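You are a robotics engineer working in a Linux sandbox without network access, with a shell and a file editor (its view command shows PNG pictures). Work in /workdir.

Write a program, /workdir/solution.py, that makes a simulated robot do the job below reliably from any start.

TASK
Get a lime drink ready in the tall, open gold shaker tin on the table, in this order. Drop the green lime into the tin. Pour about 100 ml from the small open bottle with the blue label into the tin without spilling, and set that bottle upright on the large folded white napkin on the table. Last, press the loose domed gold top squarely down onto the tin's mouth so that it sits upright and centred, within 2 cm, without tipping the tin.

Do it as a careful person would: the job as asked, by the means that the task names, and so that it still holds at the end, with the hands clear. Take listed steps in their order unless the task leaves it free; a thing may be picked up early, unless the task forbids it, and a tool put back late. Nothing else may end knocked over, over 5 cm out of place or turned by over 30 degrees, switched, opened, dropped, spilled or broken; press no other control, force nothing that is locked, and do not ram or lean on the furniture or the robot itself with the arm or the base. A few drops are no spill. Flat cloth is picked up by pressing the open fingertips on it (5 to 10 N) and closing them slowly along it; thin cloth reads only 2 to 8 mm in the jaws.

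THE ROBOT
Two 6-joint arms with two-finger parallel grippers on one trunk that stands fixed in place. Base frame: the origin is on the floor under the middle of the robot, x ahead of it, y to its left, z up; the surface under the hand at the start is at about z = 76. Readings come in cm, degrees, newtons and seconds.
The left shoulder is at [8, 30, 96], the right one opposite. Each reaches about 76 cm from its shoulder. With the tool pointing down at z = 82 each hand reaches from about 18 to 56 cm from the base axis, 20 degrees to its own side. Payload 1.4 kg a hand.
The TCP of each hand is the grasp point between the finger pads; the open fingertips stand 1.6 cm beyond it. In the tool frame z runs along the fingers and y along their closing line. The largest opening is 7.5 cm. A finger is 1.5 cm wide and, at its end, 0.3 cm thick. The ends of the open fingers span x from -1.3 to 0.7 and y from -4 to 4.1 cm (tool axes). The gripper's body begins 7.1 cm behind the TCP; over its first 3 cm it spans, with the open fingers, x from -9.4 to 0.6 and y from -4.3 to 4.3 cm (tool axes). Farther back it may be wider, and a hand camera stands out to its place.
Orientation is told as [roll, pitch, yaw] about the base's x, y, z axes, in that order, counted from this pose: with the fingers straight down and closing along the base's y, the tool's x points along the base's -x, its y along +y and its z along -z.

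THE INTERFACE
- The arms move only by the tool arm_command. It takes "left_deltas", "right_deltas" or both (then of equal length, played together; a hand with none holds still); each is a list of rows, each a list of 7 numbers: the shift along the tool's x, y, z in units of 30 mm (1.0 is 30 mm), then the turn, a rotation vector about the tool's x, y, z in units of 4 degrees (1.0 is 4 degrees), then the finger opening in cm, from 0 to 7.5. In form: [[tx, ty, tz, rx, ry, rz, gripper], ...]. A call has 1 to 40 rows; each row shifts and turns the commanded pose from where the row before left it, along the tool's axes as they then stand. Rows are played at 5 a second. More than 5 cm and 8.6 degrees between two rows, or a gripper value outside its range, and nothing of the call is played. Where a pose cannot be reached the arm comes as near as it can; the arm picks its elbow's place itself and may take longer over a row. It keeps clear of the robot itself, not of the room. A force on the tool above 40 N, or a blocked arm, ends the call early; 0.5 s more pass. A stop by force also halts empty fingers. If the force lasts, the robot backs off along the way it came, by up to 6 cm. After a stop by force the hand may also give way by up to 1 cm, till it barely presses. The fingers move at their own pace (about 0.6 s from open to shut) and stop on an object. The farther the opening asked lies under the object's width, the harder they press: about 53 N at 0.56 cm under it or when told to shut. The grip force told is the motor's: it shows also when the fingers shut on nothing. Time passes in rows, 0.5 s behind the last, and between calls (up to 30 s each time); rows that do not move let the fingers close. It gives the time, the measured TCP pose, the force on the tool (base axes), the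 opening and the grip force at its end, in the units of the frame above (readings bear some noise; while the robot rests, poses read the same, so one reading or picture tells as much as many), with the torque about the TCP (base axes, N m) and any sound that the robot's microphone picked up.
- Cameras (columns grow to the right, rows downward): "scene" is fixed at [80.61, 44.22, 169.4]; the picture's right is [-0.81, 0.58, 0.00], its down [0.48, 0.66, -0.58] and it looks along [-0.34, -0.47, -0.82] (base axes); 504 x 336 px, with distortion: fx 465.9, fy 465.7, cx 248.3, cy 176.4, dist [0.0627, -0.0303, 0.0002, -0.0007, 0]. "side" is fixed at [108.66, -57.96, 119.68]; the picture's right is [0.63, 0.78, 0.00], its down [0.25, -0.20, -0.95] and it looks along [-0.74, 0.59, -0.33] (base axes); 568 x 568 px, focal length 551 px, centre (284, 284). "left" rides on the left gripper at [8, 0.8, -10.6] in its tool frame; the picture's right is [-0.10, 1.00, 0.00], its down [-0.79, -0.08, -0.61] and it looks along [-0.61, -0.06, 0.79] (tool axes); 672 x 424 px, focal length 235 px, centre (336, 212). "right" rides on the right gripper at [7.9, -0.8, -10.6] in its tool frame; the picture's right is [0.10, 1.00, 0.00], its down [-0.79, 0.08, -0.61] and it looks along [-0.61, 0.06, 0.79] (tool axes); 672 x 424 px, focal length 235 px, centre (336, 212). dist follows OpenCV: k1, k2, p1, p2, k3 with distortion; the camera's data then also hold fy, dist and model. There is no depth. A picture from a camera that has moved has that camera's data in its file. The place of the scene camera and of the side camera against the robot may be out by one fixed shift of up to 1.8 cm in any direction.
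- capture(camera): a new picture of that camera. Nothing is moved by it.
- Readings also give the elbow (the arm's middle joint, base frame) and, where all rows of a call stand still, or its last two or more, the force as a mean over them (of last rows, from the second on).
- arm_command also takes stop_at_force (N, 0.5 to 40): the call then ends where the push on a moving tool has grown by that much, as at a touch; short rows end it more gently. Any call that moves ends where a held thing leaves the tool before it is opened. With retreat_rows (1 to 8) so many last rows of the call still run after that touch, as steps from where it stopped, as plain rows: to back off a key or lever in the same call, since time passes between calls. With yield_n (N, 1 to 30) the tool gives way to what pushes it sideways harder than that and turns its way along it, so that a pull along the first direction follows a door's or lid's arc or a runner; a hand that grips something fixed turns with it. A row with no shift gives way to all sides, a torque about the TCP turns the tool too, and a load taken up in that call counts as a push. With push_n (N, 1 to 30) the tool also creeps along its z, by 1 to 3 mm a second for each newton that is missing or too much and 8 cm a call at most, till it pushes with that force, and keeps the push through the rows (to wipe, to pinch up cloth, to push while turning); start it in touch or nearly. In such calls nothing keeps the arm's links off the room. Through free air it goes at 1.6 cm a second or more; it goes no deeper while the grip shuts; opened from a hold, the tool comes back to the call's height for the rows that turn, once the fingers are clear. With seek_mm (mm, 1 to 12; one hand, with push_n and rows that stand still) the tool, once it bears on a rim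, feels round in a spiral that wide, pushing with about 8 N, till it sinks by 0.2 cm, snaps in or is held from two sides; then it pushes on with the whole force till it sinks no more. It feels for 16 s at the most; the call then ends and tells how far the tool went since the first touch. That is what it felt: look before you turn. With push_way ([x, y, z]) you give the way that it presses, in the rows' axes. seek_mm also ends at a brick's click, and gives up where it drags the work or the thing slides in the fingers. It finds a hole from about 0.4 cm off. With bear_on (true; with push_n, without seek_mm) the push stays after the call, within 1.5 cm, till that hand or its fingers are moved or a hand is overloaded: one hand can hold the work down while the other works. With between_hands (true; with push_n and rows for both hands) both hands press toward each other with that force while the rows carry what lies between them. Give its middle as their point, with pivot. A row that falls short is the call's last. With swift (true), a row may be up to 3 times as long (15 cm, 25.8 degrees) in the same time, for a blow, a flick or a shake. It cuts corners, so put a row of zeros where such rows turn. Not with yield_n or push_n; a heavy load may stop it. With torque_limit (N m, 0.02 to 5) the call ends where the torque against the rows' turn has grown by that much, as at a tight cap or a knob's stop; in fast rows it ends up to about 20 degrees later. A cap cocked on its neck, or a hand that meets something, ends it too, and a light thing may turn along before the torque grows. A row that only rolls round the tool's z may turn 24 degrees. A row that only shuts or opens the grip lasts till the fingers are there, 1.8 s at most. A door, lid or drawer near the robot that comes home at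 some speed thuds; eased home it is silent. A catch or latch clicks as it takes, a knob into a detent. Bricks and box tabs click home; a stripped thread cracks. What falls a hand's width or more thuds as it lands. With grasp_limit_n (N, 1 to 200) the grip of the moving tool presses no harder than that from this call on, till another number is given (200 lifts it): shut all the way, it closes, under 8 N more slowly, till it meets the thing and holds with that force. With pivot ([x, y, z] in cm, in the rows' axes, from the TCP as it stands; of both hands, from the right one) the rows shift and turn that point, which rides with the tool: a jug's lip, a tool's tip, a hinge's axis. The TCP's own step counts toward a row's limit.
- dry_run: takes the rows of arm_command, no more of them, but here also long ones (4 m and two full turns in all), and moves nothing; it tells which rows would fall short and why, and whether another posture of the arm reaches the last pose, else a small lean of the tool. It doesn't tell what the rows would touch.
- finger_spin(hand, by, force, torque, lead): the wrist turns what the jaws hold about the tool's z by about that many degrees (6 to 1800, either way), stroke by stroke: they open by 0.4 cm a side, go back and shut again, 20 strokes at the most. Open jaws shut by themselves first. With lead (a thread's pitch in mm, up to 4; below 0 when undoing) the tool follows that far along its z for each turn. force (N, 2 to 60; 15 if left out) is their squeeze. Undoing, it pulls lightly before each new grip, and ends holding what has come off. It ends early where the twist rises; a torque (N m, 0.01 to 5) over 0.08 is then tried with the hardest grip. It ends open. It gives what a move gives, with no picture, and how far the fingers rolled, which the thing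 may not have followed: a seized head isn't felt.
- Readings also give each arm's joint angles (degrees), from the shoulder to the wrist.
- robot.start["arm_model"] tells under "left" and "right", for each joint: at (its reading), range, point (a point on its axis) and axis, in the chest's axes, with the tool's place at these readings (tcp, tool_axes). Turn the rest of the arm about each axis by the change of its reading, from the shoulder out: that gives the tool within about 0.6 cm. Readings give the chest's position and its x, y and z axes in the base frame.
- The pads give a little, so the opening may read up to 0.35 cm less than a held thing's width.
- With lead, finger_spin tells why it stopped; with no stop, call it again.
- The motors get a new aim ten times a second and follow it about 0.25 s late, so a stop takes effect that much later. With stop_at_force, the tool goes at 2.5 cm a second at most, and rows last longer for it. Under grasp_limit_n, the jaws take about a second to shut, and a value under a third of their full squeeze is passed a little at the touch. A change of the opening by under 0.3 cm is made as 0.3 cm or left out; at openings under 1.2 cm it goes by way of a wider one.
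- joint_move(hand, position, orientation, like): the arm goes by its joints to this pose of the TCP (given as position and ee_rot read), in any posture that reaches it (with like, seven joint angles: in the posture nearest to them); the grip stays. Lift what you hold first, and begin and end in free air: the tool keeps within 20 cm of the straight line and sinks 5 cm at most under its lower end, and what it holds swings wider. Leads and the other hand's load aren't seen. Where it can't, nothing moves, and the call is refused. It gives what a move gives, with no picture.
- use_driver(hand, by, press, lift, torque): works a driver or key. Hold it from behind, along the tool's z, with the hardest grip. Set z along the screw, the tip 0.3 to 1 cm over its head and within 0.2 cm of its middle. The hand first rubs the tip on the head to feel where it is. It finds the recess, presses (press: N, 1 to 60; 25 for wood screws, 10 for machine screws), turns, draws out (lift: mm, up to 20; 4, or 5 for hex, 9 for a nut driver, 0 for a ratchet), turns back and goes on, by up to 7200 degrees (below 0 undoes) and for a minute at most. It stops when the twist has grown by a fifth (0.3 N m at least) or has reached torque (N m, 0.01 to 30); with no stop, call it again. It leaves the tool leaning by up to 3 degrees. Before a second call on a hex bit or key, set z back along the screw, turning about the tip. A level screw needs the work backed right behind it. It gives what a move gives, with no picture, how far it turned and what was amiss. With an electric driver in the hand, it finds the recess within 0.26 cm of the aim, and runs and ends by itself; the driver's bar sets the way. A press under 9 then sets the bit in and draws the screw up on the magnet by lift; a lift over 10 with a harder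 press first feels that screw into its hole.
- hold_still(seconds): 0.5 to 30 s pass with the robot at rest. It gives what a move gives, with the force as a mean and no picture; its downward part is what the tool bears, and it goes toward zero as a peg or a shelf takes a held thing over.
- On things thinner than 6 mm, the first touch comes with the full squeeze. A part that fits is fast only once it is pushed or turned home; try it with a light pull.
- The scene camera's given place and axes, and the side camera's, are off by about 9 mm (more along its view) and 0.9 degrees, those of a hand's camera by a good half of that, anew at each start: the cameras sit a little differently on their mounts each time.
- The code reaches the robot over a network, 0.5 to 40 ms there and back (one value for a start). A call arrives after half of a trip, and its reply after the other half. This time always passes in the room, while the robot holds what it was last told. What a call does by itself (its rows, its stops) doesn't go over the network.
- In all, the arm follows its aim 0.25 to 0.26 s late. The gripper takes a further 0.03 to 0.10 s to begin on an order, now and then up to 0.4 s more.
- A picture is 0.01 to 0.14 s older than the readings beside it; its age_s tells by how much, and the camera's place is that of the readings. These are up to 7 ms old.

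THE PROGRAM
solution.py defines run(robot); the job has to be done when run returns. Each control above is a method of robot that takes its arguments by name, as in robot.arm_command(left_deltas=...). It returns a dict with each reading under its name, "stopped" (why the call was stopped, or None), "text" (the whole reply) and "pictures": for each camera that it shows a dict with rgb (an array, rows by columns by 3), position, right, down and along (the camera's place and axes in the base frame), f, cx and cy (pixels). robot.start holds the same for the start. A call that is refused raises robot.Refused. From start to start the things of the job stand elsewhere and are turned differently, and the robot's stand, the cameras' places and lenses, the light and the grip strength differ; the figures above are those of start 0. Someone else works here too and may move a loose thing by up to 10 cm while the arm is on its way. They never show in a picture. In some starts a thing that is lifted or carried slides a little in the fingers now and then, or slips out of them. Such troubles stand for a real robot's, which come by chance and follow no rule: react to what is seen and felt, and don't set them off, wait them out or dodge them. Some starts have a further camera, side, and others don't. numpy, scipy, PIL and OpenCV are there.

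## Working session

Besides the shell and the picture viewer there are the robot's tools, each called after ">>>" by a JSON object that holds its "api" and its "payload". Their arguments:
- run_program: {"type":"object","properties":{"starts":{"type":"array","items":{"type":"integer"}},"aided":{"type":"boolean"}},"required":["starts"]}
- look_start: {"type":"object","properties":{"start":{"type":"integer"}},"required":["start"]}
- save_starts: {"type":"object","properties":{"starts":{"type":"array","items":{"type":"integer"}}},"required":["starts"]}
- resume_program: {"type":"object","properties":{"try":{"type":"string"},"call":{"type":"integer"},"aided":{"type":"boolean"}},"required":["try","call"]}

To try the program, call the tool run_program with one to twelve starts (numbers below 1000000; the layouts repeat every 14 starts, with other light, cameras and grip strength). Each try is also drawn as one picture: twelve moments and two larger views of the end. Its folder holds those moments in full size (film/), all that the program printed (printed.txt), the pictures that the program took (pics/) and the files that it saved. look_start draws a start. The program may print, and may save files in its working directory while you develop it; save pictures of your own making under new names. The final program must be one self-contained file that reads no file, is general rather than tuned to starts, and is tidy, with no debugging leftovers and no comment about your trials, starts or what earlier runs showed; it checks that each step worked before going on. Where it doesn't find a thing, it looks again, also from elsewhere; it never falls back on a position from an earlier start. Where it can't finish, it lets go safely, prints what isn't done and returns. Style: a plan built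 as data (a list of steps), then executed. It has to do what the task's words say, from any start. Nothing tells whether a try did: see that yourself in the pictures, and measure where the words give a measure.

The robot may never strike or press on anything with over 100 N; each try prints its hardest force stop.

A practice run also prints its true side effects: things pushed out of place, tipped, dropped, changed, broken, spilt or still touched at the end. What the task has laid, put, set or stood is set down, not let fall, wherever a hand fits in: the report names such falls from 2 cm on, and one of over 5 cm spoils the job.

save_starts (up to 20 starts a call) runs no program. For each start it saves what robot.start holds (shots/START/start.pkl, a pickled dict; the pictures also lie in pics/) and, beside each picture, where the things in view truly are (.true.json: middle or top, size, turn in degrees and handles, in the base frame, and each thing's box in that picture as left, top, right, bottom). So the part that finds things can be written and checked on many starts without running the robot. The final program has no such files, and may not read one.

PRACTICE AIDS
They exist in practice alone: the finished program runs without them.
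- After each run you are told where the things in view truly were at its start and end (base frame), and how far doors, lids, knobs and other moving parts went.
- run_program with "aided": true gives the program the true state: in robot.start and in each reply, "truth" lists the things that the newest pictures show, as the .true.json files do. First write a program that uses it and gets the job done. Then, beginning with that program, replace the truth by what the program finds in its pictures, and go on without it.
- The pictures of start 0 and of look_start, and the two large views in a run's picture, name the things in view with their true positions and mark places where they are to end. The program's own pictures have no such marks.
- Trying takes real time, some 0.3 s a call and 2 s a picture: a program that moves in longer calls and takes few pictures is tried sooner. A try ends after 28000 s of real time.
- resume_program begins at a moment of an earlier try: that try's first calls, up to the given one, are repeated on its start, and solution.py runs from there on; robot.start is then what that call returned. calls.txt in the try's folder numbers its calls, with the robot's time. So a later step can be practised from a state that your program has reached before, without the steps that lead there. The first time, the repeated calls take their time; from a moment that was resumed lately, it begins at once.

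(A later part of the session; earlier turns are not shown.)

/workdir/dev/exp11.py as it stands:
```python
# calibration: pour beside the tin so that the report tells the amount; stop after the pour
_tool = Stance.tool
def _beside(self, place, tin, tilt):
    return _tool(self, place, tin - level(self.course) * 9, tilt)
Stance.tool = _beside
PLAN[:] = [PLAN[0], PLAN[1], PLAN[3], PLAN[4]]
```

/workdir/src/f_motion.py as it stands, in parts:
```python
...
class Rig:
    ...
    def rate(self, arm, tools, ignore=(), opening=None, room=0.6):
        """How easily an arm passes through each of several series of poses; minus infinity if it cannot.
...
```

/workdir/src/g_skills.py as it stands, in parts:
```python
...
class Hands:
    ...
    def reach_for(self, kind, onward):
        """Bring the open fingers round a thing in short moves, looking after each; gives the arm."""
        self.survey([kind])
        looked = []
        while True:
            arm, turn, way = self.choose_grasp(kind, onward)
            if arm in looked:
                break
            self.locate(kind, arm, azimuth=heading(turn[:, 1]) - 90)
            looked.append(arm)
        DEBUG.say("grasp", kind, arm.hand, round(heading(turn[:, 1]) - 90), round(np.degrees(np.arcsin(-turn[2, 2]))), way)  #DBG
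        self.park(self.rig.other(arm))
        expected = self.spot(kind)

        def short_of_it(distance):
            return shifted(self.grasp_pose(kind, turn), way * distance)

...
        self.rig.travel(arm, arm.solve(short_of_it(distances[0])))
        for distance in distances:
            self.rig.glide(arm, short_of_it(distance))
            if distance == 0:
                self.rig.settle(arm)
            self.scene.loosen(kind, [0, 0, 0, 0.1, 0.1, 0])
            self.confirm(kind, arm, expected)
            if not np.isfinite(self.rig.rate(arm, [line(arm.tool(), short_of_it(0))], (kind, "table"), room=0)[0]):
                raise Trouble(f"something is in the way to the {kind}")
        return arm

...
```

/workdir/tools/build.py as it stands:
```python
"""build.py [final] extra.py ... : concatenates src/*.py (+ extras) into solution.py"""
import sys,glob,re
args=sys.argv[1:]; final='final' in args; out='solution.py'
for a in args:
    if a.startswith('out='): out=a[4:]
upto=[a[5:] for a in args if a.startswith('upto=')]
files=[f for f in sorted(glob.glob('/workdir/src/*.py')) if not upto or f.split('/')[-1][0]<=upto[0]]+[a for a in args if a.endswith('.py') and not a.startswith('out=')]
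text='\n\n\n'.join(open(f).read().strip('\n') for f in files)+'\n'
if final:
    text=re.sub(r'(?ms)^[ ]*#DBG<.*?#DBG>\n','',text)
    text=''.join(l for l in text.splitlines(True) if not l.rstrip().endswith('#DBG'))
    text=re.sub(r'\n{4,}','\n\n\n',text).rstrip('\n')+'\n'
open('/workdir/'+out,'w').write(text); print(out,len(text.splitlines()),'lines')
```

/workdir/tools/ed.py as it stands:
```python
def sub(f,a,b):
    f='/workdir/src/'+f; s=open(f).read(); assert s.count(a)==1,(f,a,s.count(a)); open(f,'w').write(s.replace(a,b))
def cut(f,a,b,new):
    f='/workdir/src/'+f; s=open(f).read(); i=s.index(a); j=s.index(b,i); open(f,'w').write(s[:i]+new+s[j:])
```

```bash
cd /workdir; python3 - <<'E'
import sys; sys.path.insert(0,'tools')
from ed import *
sub('g_skills.py','''        starts = (12, 10, 8)
        free = np.isfinite(self.rig.rate(arm, [[short_of_it(distance)] for distance in starts], ("table",)))
        distances = ([12, 8] if free[0] else [10 if free[1] else 8]) + [4.5, 2, 0]
''','''        far, near = np.isfinite(self.rig.rate(arm, [[short_of_it(12)], [short_of_it(10)]], ("table",)))
        distances = ([12, 8] if far and near else [10 if near else 8]) + [4.5, 2, 0]
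''')
E
OMP_NUM_THREADS=1 timeout 280 python3 dev/sim.py 0 "[0,1,2]" "range(14)" | cut -c1-420; OMP_NUM_THREADS=1 timeout 280 python3 dev/sim.py 1 "[1,2,3,4]" "range(14)" | cut -c1-420; python3 tools/build.py dev/dbg.py dev/exp11.py
```

```text
42 tried 0 failed
(13, 27, 1) lime [[44.0, 5.0], [55.0, -17.0], [55.0, -33.0], [78.0, -19.0], [51.0, 18.0]] True 3.3 259 TROUBLE drop the lime into the tin the tin cannot be found
56 tried 0 failed
solution.py 1883 lines
```

>>> {"api": "run_program", "payload": {"starts": [47,49,39,45,32,42,50,51], "aided": true}}

```text
start 47: the program ran to its end; ended at 137 s after 80 calls; force stops 0; side effects: spilled 103 ml or g; mixer is still touched; something was spilt; picture: runs/035_start47/film.png
truly, at the start (base frame, cm): lime middle [41.1, -1.5, 78.3], turned 95.0 degrees; cocktail shaker middle [59.3, 4.1, 83.1], turned -19.0 degrees; soda water bottle middle [52.2, -25.5, 84.1], turned 156.0 degrees; folded napkin middle [72.8, -14.3, 76.3], turned 109.0 degrees; shaker top middle [49.4, 23.8, 80.6], turned -28.0 degrees; dip dish middle [72.0, -36.0, 78.0], turned -90.0 degrees; record brush middle [74.0, 30.0, 77.1], turned -98.0 degrees; coaster middle [74.0, 44.0, 76.3], turned -80.0 degrees; tumbler middle [73.0, -51.0, 80.6], turned -90.0 degrees; coaster middle [74.0, 56.0, 76.3], turned -90.0 degrees
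truly, at the end (base frame, cm): lime middle [41.1, -1.5, 78.3], turned 95.0 degrees; cocktail shaker middle [59.3, 4.1, 83.1], turned -19.0 degrees; soda water bottle middle [67.1, -14.1, 96.4], turned -174.0 degrees; folded napkin middle [72.8, -14.3, 76.3], turned 109.0 degrees; shaker top middle [49.4, 23.8, 80.6], turned -28.0 degrees; foil capsule middle [86.9, -17.9, 97.9], turned 90.0 degrees; screw cap middle [87.1, -10.3, 90.0], turned 90.0 degrees; screw cap middle [86.2, -2.6, 97.5], turned 90.0 degrees; foil capsule middle [88.4, -10.3, 105.1], turned 90.0 degrees; screw cap middle [86.2, -17.9, 112.7], turned 90.0 degrees; screw cap middle [85.3, -2.6, 112.7], turned 90.0 degrees; dip dish middle [72.0, -36.0, 78.0], turned -90.0 degrees; screw cap middle [86.2, -10.3, 120.2], turned 90.0 degrees; middle table drawer middle [61.3, 0.0, 63.9], slid to 0.0 (shut 0.0, open 33.0); black-labelled wine bottle middle [99.4, -17.9, 97.9], turned 90.0 degrees; wine list middle [97.4, 6.3, 85.5], its own corners [[88.3, 6.4, 76.4], [106.5, 6.4, 76.4], [106.5, 6.6, 94.6], [88.3, 6.7, 94.6]], 4% lying open
truly, parts that move: middle table drawer slides from 0 (shut) to 330 (open) mm: 0 at the start, 0 to 0 on the way, 0 at the end; right table drawer slides from 0 (shut) to 330 (open) mm: 0 at the start, 0 to 0 on the way, 0 at the end
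About 115 of 194 ml have been poured.
The drink is ready.

start 49: the program ran to its end; ended at 134 s after 79 calls; force stops 0; side effects: spilled 99 ml or g; mixer is still touched; something was spilt; picture: runs/035_start49/film.png
truly, at the start (base frame, cm): lime middle [50.9, 13.1, 78.3], turned -98.0 degrees; cocktail shaker middle [44.9, 0.5, 83.1], turned -84.0 degrees; soda water bottle middle [51.2, -24.8, 84.1], turned 70.0 degrees; folded napkin middle [70.4, -10.9, 76.3], turned 62.0 degrees; shaker top middle [65.3, 8.6, 80.6], turned -88.0 degrees; dip dish middle [67.0, -36.0, 78.0], turned -90.0 degrees; record brush middle [69.0, 30.0, 77.1], turned -98.0 degrees; coaster middle [69.0, 44.0, 76.3], turned -80.0 degrees; tumbler middle [68.0, -51.0, 80.6], turned -90.0 degrees; coaster middle [69.0, 56.0, 76.3], turned -90.0 degrees; wine glass middle [81.0, -46.0, 86.2], turned -90.0 degrees; foil capsule middle [81.9, -17.9, 97.9], turned 90.0 degrees
truly, at the end (base frame, cm): lime middle [50.9, 13.1, 78.3], turned -98.0 degrees; cocktail shaker middle [44.9, 0.5, 83.1], turned -84.0 degrees; soda water bottle middle [57.5, -14.7, 97.5], turned 105.0 degrees; folded napkin middle [70.4, -10.9, 76.3], turned 62.0 degrees; shaker top middle [65.3, 8.6, 80.6], turned -88.0 degrees; foil capsule middle [81.9, -17.9, 97.9], turned 90.0 degrees; screw cap middle [82.1, -10.3, 90.0], turned 90.0 degrees; screw cap middle [81.2, -2.6, 97.5], turned 90.0 degrees; foil capsule middle [83.4, -10.3, 105.1], turned 90.0 degrees; screw cap middle [81.2, -17.9, 112.7], turned 90.0 degrees; screw cap middle [80.3, -2.6, 112.7], turned 90.0 degrees; dip dish middle [67.0, -36.0, 78.0], turned -90.0 degrees; screw cap middle [81.2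, -10.3, 120.2], turned 90.0 degrees; wine glass middle [81.0, -46.0, 86.2], turned -90.0 degrees; black-labelled wine bottle middle [94.4, -17.9, 97.9], turned 90.0 degrees; tumbler middle [68.0, -51.0, 80.6], turned -90.0 degrees
About 105 of 166 ml have been poured.
The drink is ready.

start 39: the program ran to its end; ended at 129 s after 75 calls; force stops 0; side effects: spilled 91 ml or g; mixer is still touched; something was spilt; picture: runs/035_start39/film.png
truly, at the start (base frame, cm): lime middle [41.0, 21.6, 78.3], turned 139.0 degrees; cocktail shaker middle [45.5, 0.6, 83.1], turned -18.0 degrees; soda water bottle middle [39.6, -24.8, 84.1], turned -121.0 degrees; folded napkin middle [63.7, -8.5, 76.3], turned -147.0 degrees; shaker top middle [62.9, 10.5, 80.6], turned -78.0 degrees; record brush middle [69.0, 30.0, 77.1], turned -98.0 degrees; coaster middle [69.0, 44.0, 76.3], turned -80.0 degrees; dip dish middle [67.0, -36.0, 78.0], turned -90.0 degrees; coaster middle [69.0, 56.0, 76.3], turned -90.0 degrees; middle table drawer middle [56.3, 0.0, 63.9], slid to 0.0 (shut 0.0, open 33.0); tumbler middle [68.0, -51.0, 80.6], turned -90.0 degrees
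truly, at the end (base frame, cm): lime middle [41.0, 21.6, 78.3], turned 139.0 degrees; cocktail shaker middle [45.5, 0.6, 83.1], turned -18.0 degrees; soda water bottle middle [57.9, -14.8, 97.5], turned -126.0 degrees; folded napkin middle [63.7, -8.5, 76.3], turned -147.0 degrees; shaker top middle [62.9, 10.5, 80.6], turned -78.0 degrees; foil capsule middle [81.9, -17.9, 97.9], turned 90.0 degrees; screw cap middle [82.1, -10.3, 90.0], turned 90.0 degrees; screw cap middle [81.2, -2.6, 97.5], turned 90.0 degrees; foil capsule middle [83.4, -10.3, 105.1], turned 90.0 degrees; screw cap middle [81.2, -17.9, 112.7], turned 90.0 degrees; screw cap middle [80.3, -2.6, 112.7], turned 90.0 degrees; dip dish middle [67.0, -36.0, 78.0], turned -90.0 degrees; screw cap middle [81.2, -10.3, 120.2], turned 90.0 degrees; wine glass middle [81.0, -46.0, 86.2], turned -90.0 degrees; black-labelled wine bottle middle [94.4, -17.9, 97.9], turned 90.0 degrees; wine list middle [92.4, 6.3, 85.5], its own corners [[83.3, 6.4, 76.4], [101.5, 6.4, 76.4], [101.5, 6.6, 94.6], [83.3, 6.7, 94.6]], 4% lying open
truly, parts that move: middle table drawer slides from 0 (shut) to 330 (open) mm: 0 at the start, 0 to 0 on the way, 0 at the end
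About 94 of 148 ml have been poured.
The drink is ready.

start 45: the program ran to its end; ended at 124 s after 74 calls; force stops 0; side effects: spilled 101 ml or g; mixer is still touched; something was spilt; picture: runs/035_start45/film.png
truly, at the start (base frame, cm): lime middle [34.5, -2.9, 78.3], turned -127.0 degrees; cocktail shaker middle [51.3, -0.1, 83.1], turned 19.0 degrees; soda water bottle middle [41.5, -19.2, 84.1], turned -164.0 degrees; folded napkin middle [69.2, -16.1, 76.3], turned 85.0 degrees; shaker top middle [50.4, 22.4, 80.6], turned 180.0 degrees; dip dish middle [62.0, -36.0, 78.0], turned -90.0 degrees; record brush middle [64.0, 30.0, 77.1], turned -98.0 degrees; coaster middle [64.0, 44.0, 76.3], turned -80.0 degrees; tumbler middle [63.0, -51.0, 80.6], turned -90.0 degrees; coaster middle [64.0, 56.0, 76.3], turned -90.0 degrees; wine glass middle [76.0, -46.0, 86.2], turned -90.0 degrees; foil capsule middle [76.9, -17.9, 97.9], turned 90.0 degrees; screw cap middle [77.1, -10.3, 90.0], turned 90.0 degrees; whisky bottle middle [83.5, 26.5, 91.1], turned -102.0 degrees; whisky bottle middle [83.0, 38.5, 94.3], turned -80.0 degrees
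truly, at the end (base frame, cm): lime middle [34.5, -2.9, 78.3], turned -127.0 degrees; cocktail shaker middle [51.3, -0.1, 83.1], turned 18.0 degrees; soda water bottle middle [62.4, -16.6, 96.6], turned 178.0 degrees; folded napkin middle [69.2, -16.1, 76.3], turned 85.0 degrees; shaker top middle [50.4, 22.4, 80.6], turned 180.0 degrees; foil capsule middle [76.9, -17.9, 97.9], turned 90.0 degrees; screw cap middle [77.1, -10.3, 90.0], turned 90.0 degrees; foil capsule middle [78.4, -10.3, 105.1], turned 90.0 degrees; screw cap middle [76.2, -2.6, 97.5], turned 90.0 degrees; screw cap middle [76.2, -17.9, 112.7], turned 90.0 degrees; screw cap middle [75.3, -2.6, 112.7], turned 90.0 degrees; screw cap middle [76.2, -10.3, 120.2], turned 90.0 degrees; dip dish middle [62.0, -36.0, 78.0], turned -90.0 degrees; black-labelled wine bottle middle [89.4, -17.9, 97.9], turned 90.0 degrees; gold-topped wine bottle middle [90.7, -10.3, 105.1], turned 90.0 degrees; wine glass middle [76.0, -46.0, 86.2], turned -90.0 degrees
About 106 of 203 ml have been poured.
The drink is ready.

start 32: the program ran to its end; ended at 137 s after 78 calls; force stops 0; side effects: spilled 100 ml or g; mixer is still touched; something was spilt; picture: runs/035_start32/film.png
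truly, at the start (base frame, cm): lime middle [47.3, 15.7, 78.3], turned -131.0 degrees; cocktail shaker middle [48.0, -4.9, 83.1], turned -146.0 degrees; soda water bottle middle [44.0, -20.9, 84.1], turned 54.0 degrees; folded napkin middle [77.0, -18.6, 76.3], turned -161.0 degrees; shaker top middle [60.0, 10.7, 80.6], turned -174.0 degrees; dip dish middle [72.0, -41.0, 78.0], turned -90.0 degrees; record brush middle [74.0, 25.0, 77.1], turned -98.0 degrees; coaster middle [74.0, 39.0, 76.3], turned -80.0 degrees; middle table drawer middle [61.3, -5.0, 63.9], slid to 0.0 (shut 0.0, open 33.0); coaster middle [74.0, 51.0, 76.3], turned -90.0 degrees; tumbler middle [73.0, -56.0, 80.6], turned -90.0 degrees
truly, at the end (base frame, cm): lime middle [47.3, 15.7, 78.3], turned -131.0 degrees; cocktail shaker middle [45.7, -11.6, 83.1], turned -149.0 degrees; soda water bottle middle [59.8, -25.6, 97.1], turned 86.0 degrees; folded napkin middle [77.0, -18.6, 76.3], turned -161.0 degrees; shaker top middle [60.0, 10.7, 80.6], turned -174.0 degrees; foil capsule middle [86.9, -22.9, 97.9], turned 90.0 degrees; dip dish middle [72.0, -41.0, 78.0], turned -90.0 degrees; screw cap middle [87.1, -15.3, 90.0], turned 90.0 degrees; screw cap middle [86.2, -22.9, 112.7], turned 90.0 degrees; foil capsule middle [88.4, -15.3, 105.1], turned 90.0 degrees; screw cap middle [86.2, -7.6, 97.5], turned 90.0 degrees; screw cap middle [85.3, -7.6, 112.7], turned 90.0 degrees; screw cap middle [86.2, -15.3, 120.2], turned 90.0 degrees; tumbler middle [73.0, -56.0, 80.6], turned -90.0 degrees; wine glass middle [86.0, -51.0, 86.2], turned -90.0 degrees; middle table drawer middle [61.3, -5.0, 63.9], slid to 0.0 (shut 0.0, open 33.0)
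truly, parts that move: middle table drawer slides from 0 (shut) to 330 (open) mm: 0 at the start, 0 to 0 on the way, 0 at the end
About 104 of 164 ml have been poured.
The drink is ready.

start 42: the program ran to its end; ended at 128 s after 75 calls; force stops 0; side effects: spilled 98 ml or g; mixer is still touched; something was spilt; picture: runs/035_start42/film.png
truly, at the start (base frame, cm): lime middle [51.0, 6.4, 78.3], turned 76.0 degrees; cocktail shaker middle [62.5, 4.5, 83.1], turned 108.0 degrees; soda water bottle middle [48.7, -12.5, 84.1], turned 171.0 degrees; folded napkin middle [64.0, -15.0, 76.3], turned -90.0 degrees; shaker top middle [44.0, 29.8, 80.6], turned -12.0 degrees; dip dish middle [67.0, -31.0, 78.0], turned -90.0 degrees; record brush middle [69.0, 35.0, 77.1], turned -98.0 degrees; tumbler middle [68.0, -46.0, 80.6], turned -90.0 degrees; coaster middle [69.0, 49.0, 76.3], turned -80.0 degrees; wine glass middle [81.0, -41.0, 86.2], turned -90.0 degrees; coaster middle [69.0, 61.0, 76.3], turned -90.0 degrees
truly, at the end (base frame, cm): lime middle [51.0, 6.4, 78.3], turned 76.0 degrees; cocktail shaker middle [62.5, 4.5, 83.1], turned 108.0 degrees; soda water bottle middle [66.4, -14.7, 96.5], turned 156.0 degrees; folded napkin middle [64.0, -15.0, 76.3], turned -90.0 degrees; shaker top middle [44.0, 29.8, 80.6], turned -12.0 degrees; foil capsule middle [81.9, -12.9, 97.9], turned 90.0 degrees; screw cap middle [82.1, -5.3, 90.0], turned 90.0 degrees; foil capsule middle [83.4, -5.3, 105.1], turned 90.0 degrees; screw cap middle [81.2, -12.9, 112.7], turned 90.0 degrees; screw cap middle [81.2, 2.4, 97.5], turned 90.0 degrees; dip dish middle [67.0, -31.0, 78.0], turned -90.0 degrees; screw cap middle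 [80.3, 2.4, 112.7], turned 90.0 degrees; screw cap middle [81.2, -5.3, 120.2], turned 90.0 degrees; black-labelled wine bottle middle [94.4, -12.9, 97.9], turned 90.0 degrees; wine glass middle [81.0, -41.0, 86.2], turned -90.0 degrees; gold-topped wine bottle middle [95.7, -5.3, 105.1], turned 90.0 degrees
truly, parts that move: middle table drawer slides from 0 (shut) to 330 (open) mm: 0 at the start, 0 to 0 on the way, 0 at the end
About 102 of 198 ml have been poured.
The drink is ready.

start 50: the program ran to its end; ended at 190 s after 116 calls; force stops 0; side effects: spilled 97 ml or g; mixer is still touched; something was spilt; picture: runs/035_start50/film.png
truly, at the start (base frame, cm): lime middle [42.8, 4.9, 78.3], turned 28.0 degrees; cocktail shaker middle [52.0, 5.0, 83.1], turned -90.0 degrees; soda water bottle middle [42.1, -16.6, 84.1], turned 48.0 degrees; folded napkin middle [70.5, -3.1, 76.3], turned -164.0 degrees; shaker top middle [53.4, 26.3, 80.6], turned -127.0 degrees; dip dish middle [67.0, -31.0, 78.0], turned -90.0 degrees; record brush middle [69.0, 35.0, 77.1], turned -98.0 degrees; tumbler middle [68.0, -46.0, 80.6], turned -90.0 degrees; coaster middle [69.0, 49.0, 76.3], turned -80.0 degrees; wine glass middle [81.0, -41.0, 86.2], turned -90.0 degrees; coaster middle [69.0, 61.0, 76.3], turned -90.0 degrees
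truly, at the end (base frame, cm): lime middle [42.8, 4.9, 78.3], turned 28.0 degrees; cocktail shaker middle [52.0, 5.0, 83.1], turned -90.0 degrees; soda water bottle middle [58.1, -13.9, 97.4], turned 6.0 degrees; folded napkin middle [70.5, -3.1, 76.3], turned -164.0 degrees; shaker top middle [53.4, 26.3, 80.6], turned -127.0 degrees; foil capsule middle [81.9, -12.9, 97.9], turned 90.0 degrees; screw cap middle [82.1, -5.3, 90.0], turned 90.0 degrees; screw cap middle [81.2, -12.9, 112.7], turned 90.0 degrees; foil capsule middle [83.4, -5.3, 105.1], turned 90.0 degrees; dip dish middle [67.0, -31.0, 78.0], turned -90.0 degrees; screw cap middle [81.2, 2.4, 97.5], turned 90.0 degrees; screw cap middle [80.3, 2.4, 112.7], turned 90.0 degrees; screw cap middle [81.2, -5.3, 120.2], turned 90.0 degrees; wine glass middle [81.0, -41.0, 86.2], turned -90.0 degrees; tumbler middle [68.0, -46.0, 80.6], turned -90.0 degrees; black-labelled wine bottle middle [94.4, -12.9, 97.9], turned 90.0 degrees
truly, parts that move: middle table drawer slides from 0 (shut) to 330 (open) mm: 0 at the start, 0 to 0 on the way, 0 at the end
Could not yet pour 100 ml into the tin: stopped in row 16 (right hand): the held thing left the tool; the commanded pose is now the measured one.
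About 99 of 148 ml have been poured.
The drink is ready.

start 51: the program ran to its end; ended at 142 s after 81 calls; force stops 0; side effects: spilled 106 ml or g; mixer is still touched; something was spilt; picture: runs/035_start51/film.png
truly, at the start (base frame, cm): lime middle [48.7, 18.7, 78.3], turned -115.0 degrees; cocktail shaker middle [54.8, -2.7, 83.1], turned 158.0 degrees; soda water bottle middle [44.9, -18.0, 84.1], turned -142.0 degrees; folded napkin middle [74.2, -13.9, 76.3], turned 125.0 degrees; shaker top middle [62.0, 14.1, 80.6], turned 2.0 degrees; dip dish middle [72.0, -36.0, 78.0], turned -90.0 degrees; record brush middle [74.0, 30.0, 77.1], turned -98.0 degrees; coaster middle [74.0, 44.0, 76.3], turned -80.0 degrees; tumbler middle [73.0, -51.0, 80.6], turned -90.0 degrees; coaster middle [74.0, 56.0, 76.3], turned -90.0 degrees
truly, at the end (base frame, cm): lime middle [48.7, 18.7, 78.3], turned -115.0 degrees; cocktail shaker middle [50.2, -5.2, 83.1], turned 159.0 degrees; soda water bottle middle [60.0, -22.2, 97.1], turned -130.0 degrees; folded napkin middle [74.2, -13.9, 76.3], turned 125.0 degrees; shaker top middle [62.0, 14.1, 80.6], turned 2.0 degrees; foil capsule middle [86.9, -17.9, 97.9], turned 90.0 degrees; dip dish middle [72.0, -36.0, 78.0], turned -90.0 degrees; screw cap middle [87.1, -10.3, 90.0], turned 90.0 degrees; screw cap middle [86.2, -17.9, 112.7], turned 90.0 degrees; foil capsule middle [88.4, -10.3, 105.1], turned 90.0 degrees; screw cap middle [86.2, -2.6, 97.5], turned 90.0 degrees; screw cap middle [85.3, -2.6, 112.7], turned 90.0 degrees; screw cap middle [86.2, -10.3, 120.2], turned 90.0 degrees; tumbler middle [73.0, -51.0, 80.6], turned -90.0 degrees; wine glass middle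 [86.0, -46.0, 86.2], turned -90.0 degrees; middle table drawer middle [61.3, 0.0, 63.9], slid to 0.0 (shut 0.0, open 33.0)
truly, parts that move: middle table drawer slides from 0 (shut) to 330 (open) mm: 0 at the start, 0 to 0 on the way, 0 at the end
About 97 of 203 ml have been poured.
The drink is ready.
```

```bash
cd /workdir; python3 tools/build.py dev/dbg.py
```

```text
solution.py 1875 lines
```

>>> {"api": "run_program", "payload": {"starts": [43,44,52,53,54,55,56,57,58,59,60,61], "aided": true}}

```text
start 43: the program ran to its end; ended at 370 s after 230 calls; force stops 0; side effects: none; picture: runs/036_start43/film.png
truly, at the start (base frame, cm): lime middle [34.3, 17.2, 78.3], turned -102.0 degrees; cocktail shaker middle [43.4, -4.8, 83.1], turned 151.0 degrees; soda water bottle middle [32.1, -24.5, 84.1], turned 22.0 degrees; folded napkin middle [65.0, -7.2, 76.3], turned 102.0 degrees; shaker top middle [48.9, 22.8, 80.6], turned -60.0 degrees; dip dish middle [62.0, -36.0, 78.0], turned -90.0 degrees; record brush middle [64.0, 30.0, 77.1], turned -98.0 degrees; coaster middle [64.0, 44.0, 76.3], turned -80.0 degrees; tumbler middle [63.0, -51.0, 80.6], turned -90.0 degrees; coaster middle [64.0, 56.0, 76.3], turned -90.0 degrees; wine glass middle [76.0, -46.0, 86.2], turned -90.0 degrees; foil capsule middle [76.9, -17.9, 97.9], turned 90.0 degrees; screw cap middle [77.1, -10.3, 90.0], turned 90.0 degrees; whisky bottle middle [83.5, 26.5, 91.1], turned -102.0 degrees; whisky bottle middle [83.0, 38.5, 94.3], turned -80.0 degrees
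truly, at the end (base frame, cm): lime middle [43.3, -4.9, 79.1], turned -44.0 degrees; cocktail shaker middle [43.4, -4.8, 83.1], turned 151.0 degrees; soda water bottle middle [64.5, -7.4, 84.7], turned -14.0 degrees; folded napkin middle [65.0, -7.2, 76.3], turned 102.0 degrees; shaker top middle [43.4, -4.9, 93.8], turned -92.0 degrees
truly, parts that move: middle table drawer slides from 0 (shut) to 330 (open) mm: 0 at the start, 0 to 0 on the way, 0 at the end
About 103 of 172 ml have been poured.
The drink is ready.

start 44: the program ran to its end; ended at 338 s after 220 calls; force stops 0; side effects: none; picture: runs/036_start44/film.png
truly, at the start (base frame, cm): lime middle [48.1, 10.6, 78.3], turned 39.0 degrees; cocktail shaker middle [42.9, -6.3, 83.1], turned -60.0 degrees; soda water bottle middle [35.4, -18.2, 84.1], turned -72.0 degrees; folded napkin middle [63.0, -15.3, 76.3], turned -70.0 degrees; shaker top middle [44.4, 21.7, 80.6], turned -83.0 degrees; dip dish middle [62.0, -41.0, 78.0], turned -90.0 degrees; record brush middle [64.0, 25.0, 77.1], turned -98.0 degrees; coaster middle [64.0, 39.0, 76.3], turned -80.0 degrees; coaster middle [64.0, 51.0, 76.3], turned -90.0 degrees; tumbler middle [63.0, -56.0, 80.6], turned -90.0 degrees; foil capsule middle [76.9, -22.9, 97.9], turned 90.0 degrees; screw cap middle [77.1, -15.3, 90.0], turned 90.0 degrees; wine glass middle [76.0, -51.0, 86.2], turned -90.0 degrees; whisky bottle middle [83.0, 33.5, 94.3], turned -80.0 degrees; screw cap middle [76.2, -7.6, 97.5], turned 90.0 degrees; screw cap middle [76.2, -22.9, 112.7], turned 90.0 degrees
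truly, at the end (base frame, cm): lime middle [42.9, -6.4, 79.4], turned 3.0 degrees; cocktail shaker middle [42.9, -6.3, 83.1], turned -60.0 degrees; soda water bottle middle [63.3, -15.4, 84.7], turned -121.0 degrees; folded napkin middle [63.0, -15.3, 76.3], turned -70.0 degrees; shaker top middle [42.8, -6.4, 93.8], turned -112.0 degrees; screw cap middle [76.2, -22.9, 112.7], turned 90.0 degrees
truly, parts that move: middle table drawer slides from 0 (shut) to 330 (open) mm: 0 at the start, 0 to 0 on the way, 0 at the end
About 97 of 157 ml have been poured.
The drink is ready.

start 52: the program ran to its end; ended at 410 s after 249 calls; force stops 0; side effects: none; picture: runs/036_start52/film.png
truly, at the start (base frame, cm): lime middle [42.8, 10.6, 78.3], turned 100.0 degrees; cocktail shaker middle [46.1, -9.0, 83.1], turned 79.0 degrees; soda water bottle middle [46.1, -24.6, 84.1], turned 159.0 degrees; folded napkin middle [68.6, -16.6, 76.3], turned -133.0 degrees; shaker top middle [57.7, 7.8, 80.6], turned -123.0 degrees; record brush middle [69.0, 25.0, 77.1], turned -98.0 degrees; coaster middle [69.0, 39.0, 76.3], turned -80.0 degrees; coaster middle [69.0, 51.0, 76.3], turned -90.0 degrees; dip dish middle [67.0, -41.0, 78.0], turned -90.0 degrees; middle table drawer middle [56.3, -5.0, 63.9], slid to 0.0 (shut 0.0, open 33.0)
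truly, at the end (base frame, cm): lime middle [46.2, -9.0, 78.9], turned 140.0 degrees; cocktail shaker middle [46.2, -9.1, 83.1], turned 79.0 degrees; soda water bottle middle [67.6, -16.9, 84.7], turned 169.0 degrees; folded napkin middle [68.6, -16.6, 76.3], turned -133.0 degrees; shaker top middle [46.2, -9.1, 93.8], turned -130.0 degrees
truly, parts that move: middle table drawer slides from 0 (shut) to 330 (open) mm: 0 at the start, 0 to 0 on the way, 0 at the end
Could not yet pour 100 ml into the tin: the bottle cannot be seen.
About 94 of 171 ml have been poured.
Could not yet press the top onto the tin: the top is no longer where it was.
The drink is ready.

start 53: the program ran to its end; ended at 332 s after 211 calls; force stops 0; side effects: none; picture: runs/036_start53/film.png
truly, at the start (base frame, cm): lime middle [41.0, 21.6, 78.3], turned 139.0 degrees; cocktail shaker middle [45.5, 0.6, 83.1], turned -18.0 degrees; soda water bottle middle [39.6, -24.8, 84.1], turned -121.0 degrees; folded napkin middle [63.7, -8.5, 76.3], turned -147.0 degrees; shaker top middle [62.9, 10.5, 80.6], turned -78.0 degrees; record brush middle [69.0, 30.0, 77.1], turned -98.0 degrees; coaster middle [69.0, 44.0, 76.3], turned -80.0 degrees; dip dish middle [67.0, -36.0, 78.0], turned -90.0 degrees; coaster middle [69.0, 56.0, 76.3], turned -90.0 degrees; middle table drawer middle [56.3, 0.0, 63.9], slid to 0.0 (shut 0.0, open 33.0); tumbler middle [68.0, -51.0, 80.6], turned -90.0 degrees
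truly, at the end (base frame, cm): lime middle [48.1, -7.7, 79.4], turned 149.0 degrees; cocktail shaker middle [48.1, -7.7, 83.1], turned -19.0 degrees; soda water bottle middle [62.7, -8.8, 84.7], turned -99.0 degrees; folded napkin middle [63.7, -8.5, 76.3], turned -147.0 degrees; shaker top middle [48.1, -7.8, 93.8], turned -100.0 degrees
truly, parts that move: middle table drawer slides from 0 (shut) to 330 (open) mm: 0 at the start, 0 to 0 on the way, 0 at the end
Could not yet drop the lime into the tin: the tin is no longer where it was.
About 98 of 175 ml have been poured.
The drink is ready.

start 54: the program ran to its end; ended at 368 s after 227 calls; force stops 0; side effects: none; picture: runs/036_start54/film.png
truly, at the start (base frame, cm): lime middle [47.6, 23.5, 78.3], turned 35.0 degrees; cocktail shaker middle [63.9, -0.4, 83.1], turned -165.0 degrees; soda water bottle middle [49.5, -4.2, 84.1], turned 161.0 degrees; folded napkin middle [69.0, -20.0, 76.3], turned -90.0 degrees; shaker top middle [66.0, 14.2, 80.6], turned 142.0 degrees; dip dish middle [72.0, -36.0, 78.0], turned -90.0 degrees; record brush middle [74.0, 30.0, 77.1], turned -98.0 degrees; coaster middle [74.0, 44.0, 76.3], turned -80.0 degrees; tumbler middle [73.0, -51.0, 80.6], turned -90.0 degrees; right table drawer middle [61.3, -58.7, 63.9], slid to 0.0 (shut 0.0, open 33.0); middle table drawer middle [61.3, 0.0, 63.9], slid to 0.0 (shut 0.0, open 33.0); coaster middle [74.0, 56.0, 76.3], turned -90.0 degrees
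truly, at the end (base frame, cm): lime middle [63.9, -0.4, 79.0], turned -26.0 degrees; cocktail shaker middle [63.9, -0.4, 83.1], turned -166.0 degrees; soda water bottle middle [68.2, -20.1, 84.7], turned 139.0 degrees; folded napkin middle [69.0, -20.0, 76.3], turned -90.0 degrees; shaker top middle [63.9, -0.5, 93.8], turned 131.0 degrees
truly, parts that move: right table drawer slides from 0 (shut) to 330 (open) mm: 0 at the start, 0 to 0 on the way, 0 at the end; middle table drawer slides from 0 (shut) to 330 (open) mm: 0 at the start, 0 to 0 on the way, 0 at the end; left table drawer slides from 0 (shut) to 330 (open) mm: 0 at the start, 0 to 0 on the way, 0 at the end
About 101 of 193 ml have been poured.
The drink is ready.

start 55: the program ran to its end; ended at 332 s after 210 calls; force stops 0; side effects: none; picture: runs/036_start55/film.png
truly, at the start (base frame, cm): lime middle [46.3, 1.1, 78.3], turned -50.0 degrees; cocktail shaker middle [54.8, -16.9, 83.1], turned -38.0 degrees; soda water bottle middle [54.6, -33.0, 84.1], turned 8.0 degrees; folded napkin middle [78.1, -19.0, 76.3], turned 83.0 degrees; shaker top middle [51.1, 18.5, 80.6], turned 154.0 degrees; dip dish middle [72.0, -41.0, 78.0], turned -90.0 degrees; record brush middle [74.0, 25.0, 77.1], turned -98.0 degrees; coaster middle [74.0, 39.0, 76.3], turned -80.0 degrees; coaster middle [74.0, 51.0, 76.3], turned -90.0 degrees; tumbler middle [73.0, -56.0, 80.6], turned -90.0 degrees
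truly, at the end (base frame, cm): lime middle [54.8, -17.0, 79.5], turned -50.0 degrees; cocktail shaker middle [54.8, -16.9, 83.1], turned -38.0 degrees; soda water bottle middle [77.4, -19.5, 84.7], turned 38.0 degrees; folded napkin middle [78.1, -19.0, 76.3], turned 83.0 degrees; shaker top middle [54.8, -16.9, 93.8], turned 120.0 degrees
truly, parts that move: middle table drawer slides from 0 (shut) to 330 (open) mm: 0 at the start, 0 to 0 on the way, 0 at the end; right table drawer slides from 0 (shut) to 330 (open) mm: 0 at the start, 0 to 0 on the way, 0 at the end; left table drawer slides from 0 (shut) to 330 (open) mm: 0 at the start, 0 to 0 on the way, 0 at the end
About 98 of 190 ml have been poured.
The drink is ready.

start 56: the program ran to its end; ended at 346 s after 218 calls; force stops 0; side effects: none; picture: runs/036_start56/film.png
truly, at the start (base frame, cm): lime middle [51.0, 6.4, 78.3], turned 76.0 degrees; cocktail shaker middle [62.5, 4.5, 83.1], turned 108.0 degrees; soda water bottle middle [48.7, -12.5, 84.1], turned 171.0 degrees; folded napkin middle [64.0, -15.0, 76.3], turned -90.0 degrees; shaker top middle [44.0, 29.8, 80.6], turned -12.0 degrees; dip dish middle [67.0, -31.0, 78.0], turned -90.0 degrees; record brush middle [69.0, 35.0, 77.1], turned -98.0 degrees; tumbler middle [68.0, -46.0, 80.6], turned -90.0 degrees; coaster middle [69.0, 49.0, 76.3], turned -80.0 degrees; wine glass middle [81.0, -41.0, 86.2], turned -90.0 degrees; coaster middle [69.0, 61.0, 76.3], turned -90.0 degrees
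truly, at the end (base frame, cm): lime middle [62.6, 4.4, 79.2], turned 39.0 degrees; cocktail shaker middle [62.5, 4.5, 83.1], turned 108.0 degrees; soda water bottle middle [63.5, -15.2, 84.7], turned 163.0 degrees; folded napkin middle [64.0, -15.0, 76.3], turned -90.0 degrees; shaker top middle [62.6, 4.5, 93.8], turned -39.0 degrees
truly, parts that move: middle table drawer slides from 0 (shut) to 330 (open) mm: 0 at the start, 0 to 0 on the way, 0 at the end
About 100 of 178 ml have been poured.
The drink is ready.

start 57: the program ran to its end; ended at 340 s after 217 calls; force stops 0; side effects: none; picture: runs/036_start57/film.png
truly, at the start (base frame, cm): lime middle [34.3, 17.2, 78.3], turned -102.0 degrees; cocktail shaker middle [43.4, -4.8, 83.1], turned 151.0 degrees; soda water bottle middle [32.1, -24.5, 84.1], turned 22.0 degrees; folded napkin middle [65.0, -7.2, 76.3], turned 102.0 degrees; shaker top middle [48.9, 22.8, 80.6], turned -60.0 degrees; dip dish middle [62.0, -36.0, 78.0], turned -90.0 degrees; record brush middle [64.0, 30.0, 77.1], turned -98.0 degrees; coaster middle [64.0, 44.0, 76.3], turned -80.0 degrees; tumbler middle [63.0, -51.0, 80.6], turned -90.0 degrees; coaster middle [64.0, 56.0, 76.3], turned -90.0 degrees; wine glass middle [76.0, -46.0, 86.2], turned -90.0 degrees; foil capsule middle [76.9, -17.9, 97.9], turned 90.0 degrees; screw cap middle [77.1, -10.3, 90.0], turned 90.0 degrees; whisky bottle middle [83.5, 26.5, 91.1], turned -102.0 degrees; whisky bottle middle [83.0, 38.5, 94.3], turned -80.0 degrees
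truly, at the end (base frame, cm): lime middle [43.4, -4.8, 79.4], turned -44.0 degrees; cocktail shaker middle [43.4, -4.8, 83.1], turned 151.0 degrees; soda water bottle middle [64.4, -7.4, 84.7], turned -9.0 degrees; folded napkin middle [65.0, -7.2, 76.3], turned 102.0 degrees; shaker top middle [43.4, -4.9, 93.8], turned -93.0 degrees
truly, parts that move: middle table drawer slides from 0 (shut) to 330 (open) mm: 0 at the start, 0 to 0 on the way, 0 at the end
About 97 of 160 ml have been poured.
The drink is ready.

start 58: the program ran to its end; ended at 388 s after 240 calls; force stops 0; side effects: none; picture: runs/036_start58/film.png
truly, at the start (base frame, cm): lime middle [48.1, 10.6, 78.3], turned 39.0 degrees; cocktail shaker middle [42.9, -6.3, 83.1], turned -60.0 degrees; soda water bottle middle [35.4, -18.2, 84.1], turned -72.0 degrees; folded napkin middle [63.0, -15.3, 76.3], turned -70.0 degrees; shaker top middle [44.4, 21.7, 80.6], turned -83.0 degrees; dip dish middle [62.0, -41.0, 78.0], turned -90.0 degrees; record brush middle [64.0, 25.0, 77.1], turned -98.0 degrees; coaster middle [64.0, 39.0, 76.3], turned -80.0 degrees; coaster middle [64.0, 51.0, 76.3], turned -90.0 degrees; tumbler middle [63.0, -56.0, 80.6], turned -90.0 degrees; foil capsule middle [76.9, -22.9, 97.9], turned 90.0 degrees; screw cap middle [77.1, -15.3, 90.0], turned 90.0 degrees; wine glass middle [76.0, -51.0, 86.2], turned -90.0 degrees; screw cap middle [76.2, -7.6, 97.5], turned 90.0 degrees; whisky bottle middle [83.0, 33.5, 94.3], turned -80.0 degrees; screw cap middle [76.2, -22.9, 112.7], turned 90.0 degrees
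truly, at the end (base frame, cm): lime middle [42.9, -6.3, 79.5], turned 1.0 degrees; cocktail shaker middle [42.9, -6.4, 83.1], turned -60.0 degrees; soda water bottle middle [62.5, -15.9, 84.7], turned -124.0 degrees; folded napkin middle [63.0, -15.3, 76.3], turned -70.0 degrees; shaker top middle [42.9, -6.4, 93.8], turned -131.0 degrees; screw cap middle [76.2, -22.9, 112.7], turned 90.0 degrees
truly, parts that move: middle table drawer slides from 0 (shut) to 330 (open) mm: 0 at the start, 0 to 0 on the way, 0 at the end; power and volume knob turns from 0 (shut) to 240 (open) degrees: 0 at the start, 0 to 0 on the way, 0 at the end; speed knob turns from 0 (shut) to 60 (open) degrees: 60 at the start, 60 to 60 on the way, 60 at the end
About 103 of 194 ml have been poured.
Could not yet stand the bottle on the napkin: the napkin is no longer where it was.
Could not yet press the top onto the tin: the top is no longer where it was.
The drink is ready.

start 59: the program ran to its end; ended at 362 s after 223 calls; force stops 0; side effects: none; picture: runs/036_start59/film.png
truly, at the start (base frame, cm): lime middle [34.5, -2.9, 78.3], turned -127.0 degrees; cocktail shaker middle [51.3, -0.1, 83.1], turned 19.0 degrees; soda water bottle middle [41.5, -19.2, 84.1], turned -164.0 degrees; folded napkin middle [69.2, -16.1, 76.3], turned 85.0 degrees; shaker top middle [50.4, 22.4, 80.6], turned 180.0 degrees; dip dish middle [62.0, -36.0, 78.0], turned -90.0 degrees; record brush middle [64.0, 30.0, 77.1], turned -98.0 degrees; coaster middle [64.0, 44.0, 76.3], turned -80.0 degrees; tumbler middle [63.0, -51.0, 80.6], turned -90.0 degrees; coaster middle [64.0, 56.0, 76.3], turned -90.0 degrees; right table drawer middle [51.3, -58.7, 63.9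], slid to 0.0 (shut 0.0, open 33.0); foil capsule middle [76.9, -17.9, 97.9], turned 90.0 degrees; wine glass middle [76.0, -46.0, 86.2], turned -90.0 degrees; middle table drawer middle [51.3, 0.0, 63.9], slid to 0.0 (shut 0.0, open 33.0); screw cap middle [77.1, -10.3, 90.0], turned 90.0 degrees; whisky bottle middle [83.5, 26.5, 91.1], turned -102.0 degrees
truly, at the end (base frame, cm): lime middle [51.1, -9.8, 79.5], turned -151.0 degrees; cocktail shaker middle [51.1, -9.7, 83.1], turned 16.0 degrees; soda water bottle middle [68.5, -16.4, 84.7], turned 171.0 degrees; folded napkin middle [69.2, -16.1, 76.3], turned 85.0 degrees; shaker top middle [51.1, -9.8, 93.8], turned 150.0 degrees
truly, parts that move: right table drawer slides from 0 (shut) to 330 (open) mm: 0 at the start, 0 to 0 on the way, 0 at the end; middle table drawer slides from 0 (shut) to 330 (open) mm: 0 at the start, 0 to 0 on the way, 0 at the end
Could not yet drop the lime into the tin: the tin is no longer where it was.
About 98 of 164 ml have been poured.
The drink is ready.

start 60: the program ran to its end; ended at 347 s after 217 calls; force stops 0; side effects: none; picture: runs/036_start60/film.png
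truly, at the start (base frame, cm): lime middle [47.3, 15.7, 78.3], turned -131.0 degrees; cocktail shaker middle [48.0, -4.9, 83.1], turned -146.0 degrees; soda water bottle middle [44.0, -20.9, 84.1], turned 54.0 degrees; folded napkin middle [77.0, -18.6, 76.3], turned -161.0 degrees; shaker top middle [60.0, 10.7, 80.6], turned -174.0 degrees; dip dish middle [72.0, -41.0, 78.0], turned -90.0 degrees; record brush middle [74.0, 25.0, 77.1], turned -98.0 degrees; coaster middle [74.0, 39.0, 76.3], turned -80.0 degrees; middle table drawer middle [61.3, -5.0, 63.9], slid to 0.0 (shut 0.0, open 33.0); coaster middle [74.0, 51.0, 76.3], turned -90.0 degrees; tumbler middle [73.0, -56.0, 80.6], turned -90.0 degrees
truly, at the end (base frame, cm): lime middle [48.0, -4.9, 79.7], turned 151.0 degrees; cocktail shaker middle [48.0, -4.9, 83.1], turned -146.0 degrees; soda water bottle middle [73.4, -19.0, 84.7], turned 54.0 degrees; folded napkin middle [77.0, -18.6, 76.3], turned -160.0 degrees; shaker top middle [48.0, -5.0, 93.8], turned 170.0 degrees
truly, parts that move: middle table drawer slides from 0 (shut) to 330 (open) mm: 0 at the start, 0 to 0 on the way, 0 at the end; left table drawer slides from 0 (shut) to 330 (open) mm: 0 at the start, 0 to 0 on the way, 0 at the end
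About 98 of 147 ml have been poured.
The drink is ready.

start 61: the program ran to its end; ended at 350 s after 215 calls; force stops 0; side effects: none; picture: runs/036_start61/film.png
truly, at the start (base frame, cm): lime middle [41.1, -1.5, 78.3], turned 95.0 degrees; cocktail shaker middle [59.3, 4.1, 83.1], turned -19.0 degrees; soda water bottle middle [52.2, -25.5, 84.1], turned 156.0 degrees; folded napkin middle [72.8, -14.3, 76.3], turned 109.0 degrees; shaker top middle [49.4, 23.8, 80.6], turned -28.0 degrees; dip dish middle [72.0, -36.0, 78.0], turned -90.0 degrees; record brush middle [74.0, 30.0, 77.1], turned -98.0 degrees; coaster middle [74.0, 44.0, 76.3], turned -80.0 degrees; tumbler middle [73.0, -51.0, 80.6], turned -90.0 degrees; coaster middle [74.0, 56.0, 76.3], turned -90.0 degrees
truly, at the end (base frame, cm): lime middle [59.3, 4.1, 79.1], turned 45.0 degrees; cocktail shaker middle [59.3, 4.1, 83.1], turned -19.0 degrees; soda water bottle middle [71.7, -14.7, 84.7], turned 148.0 degrees; folded napkin middle [72.8, -14.3, 76.3], turned 109.0 degrees; shaker top middle [59.2, 4.1, 93.8], turned -45.0 degrees
truly, parts that move: middle table drawer slides from 0 (shut) to 330 (open) mm: 0 at the start, 0 to 0 on the way, 0 at the end; right table drawer slides from 0 (shut) to 330 (open) mm: 0 at the start, 0 to 0 on the way, 0 at the end; left table drawer slides from 0 (shut) to 330 (open) mm: 0 at the start, 0 to 0 on the way, 0 at the end
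About 102 of 153 ml have been poured.
The drink is ready.
```

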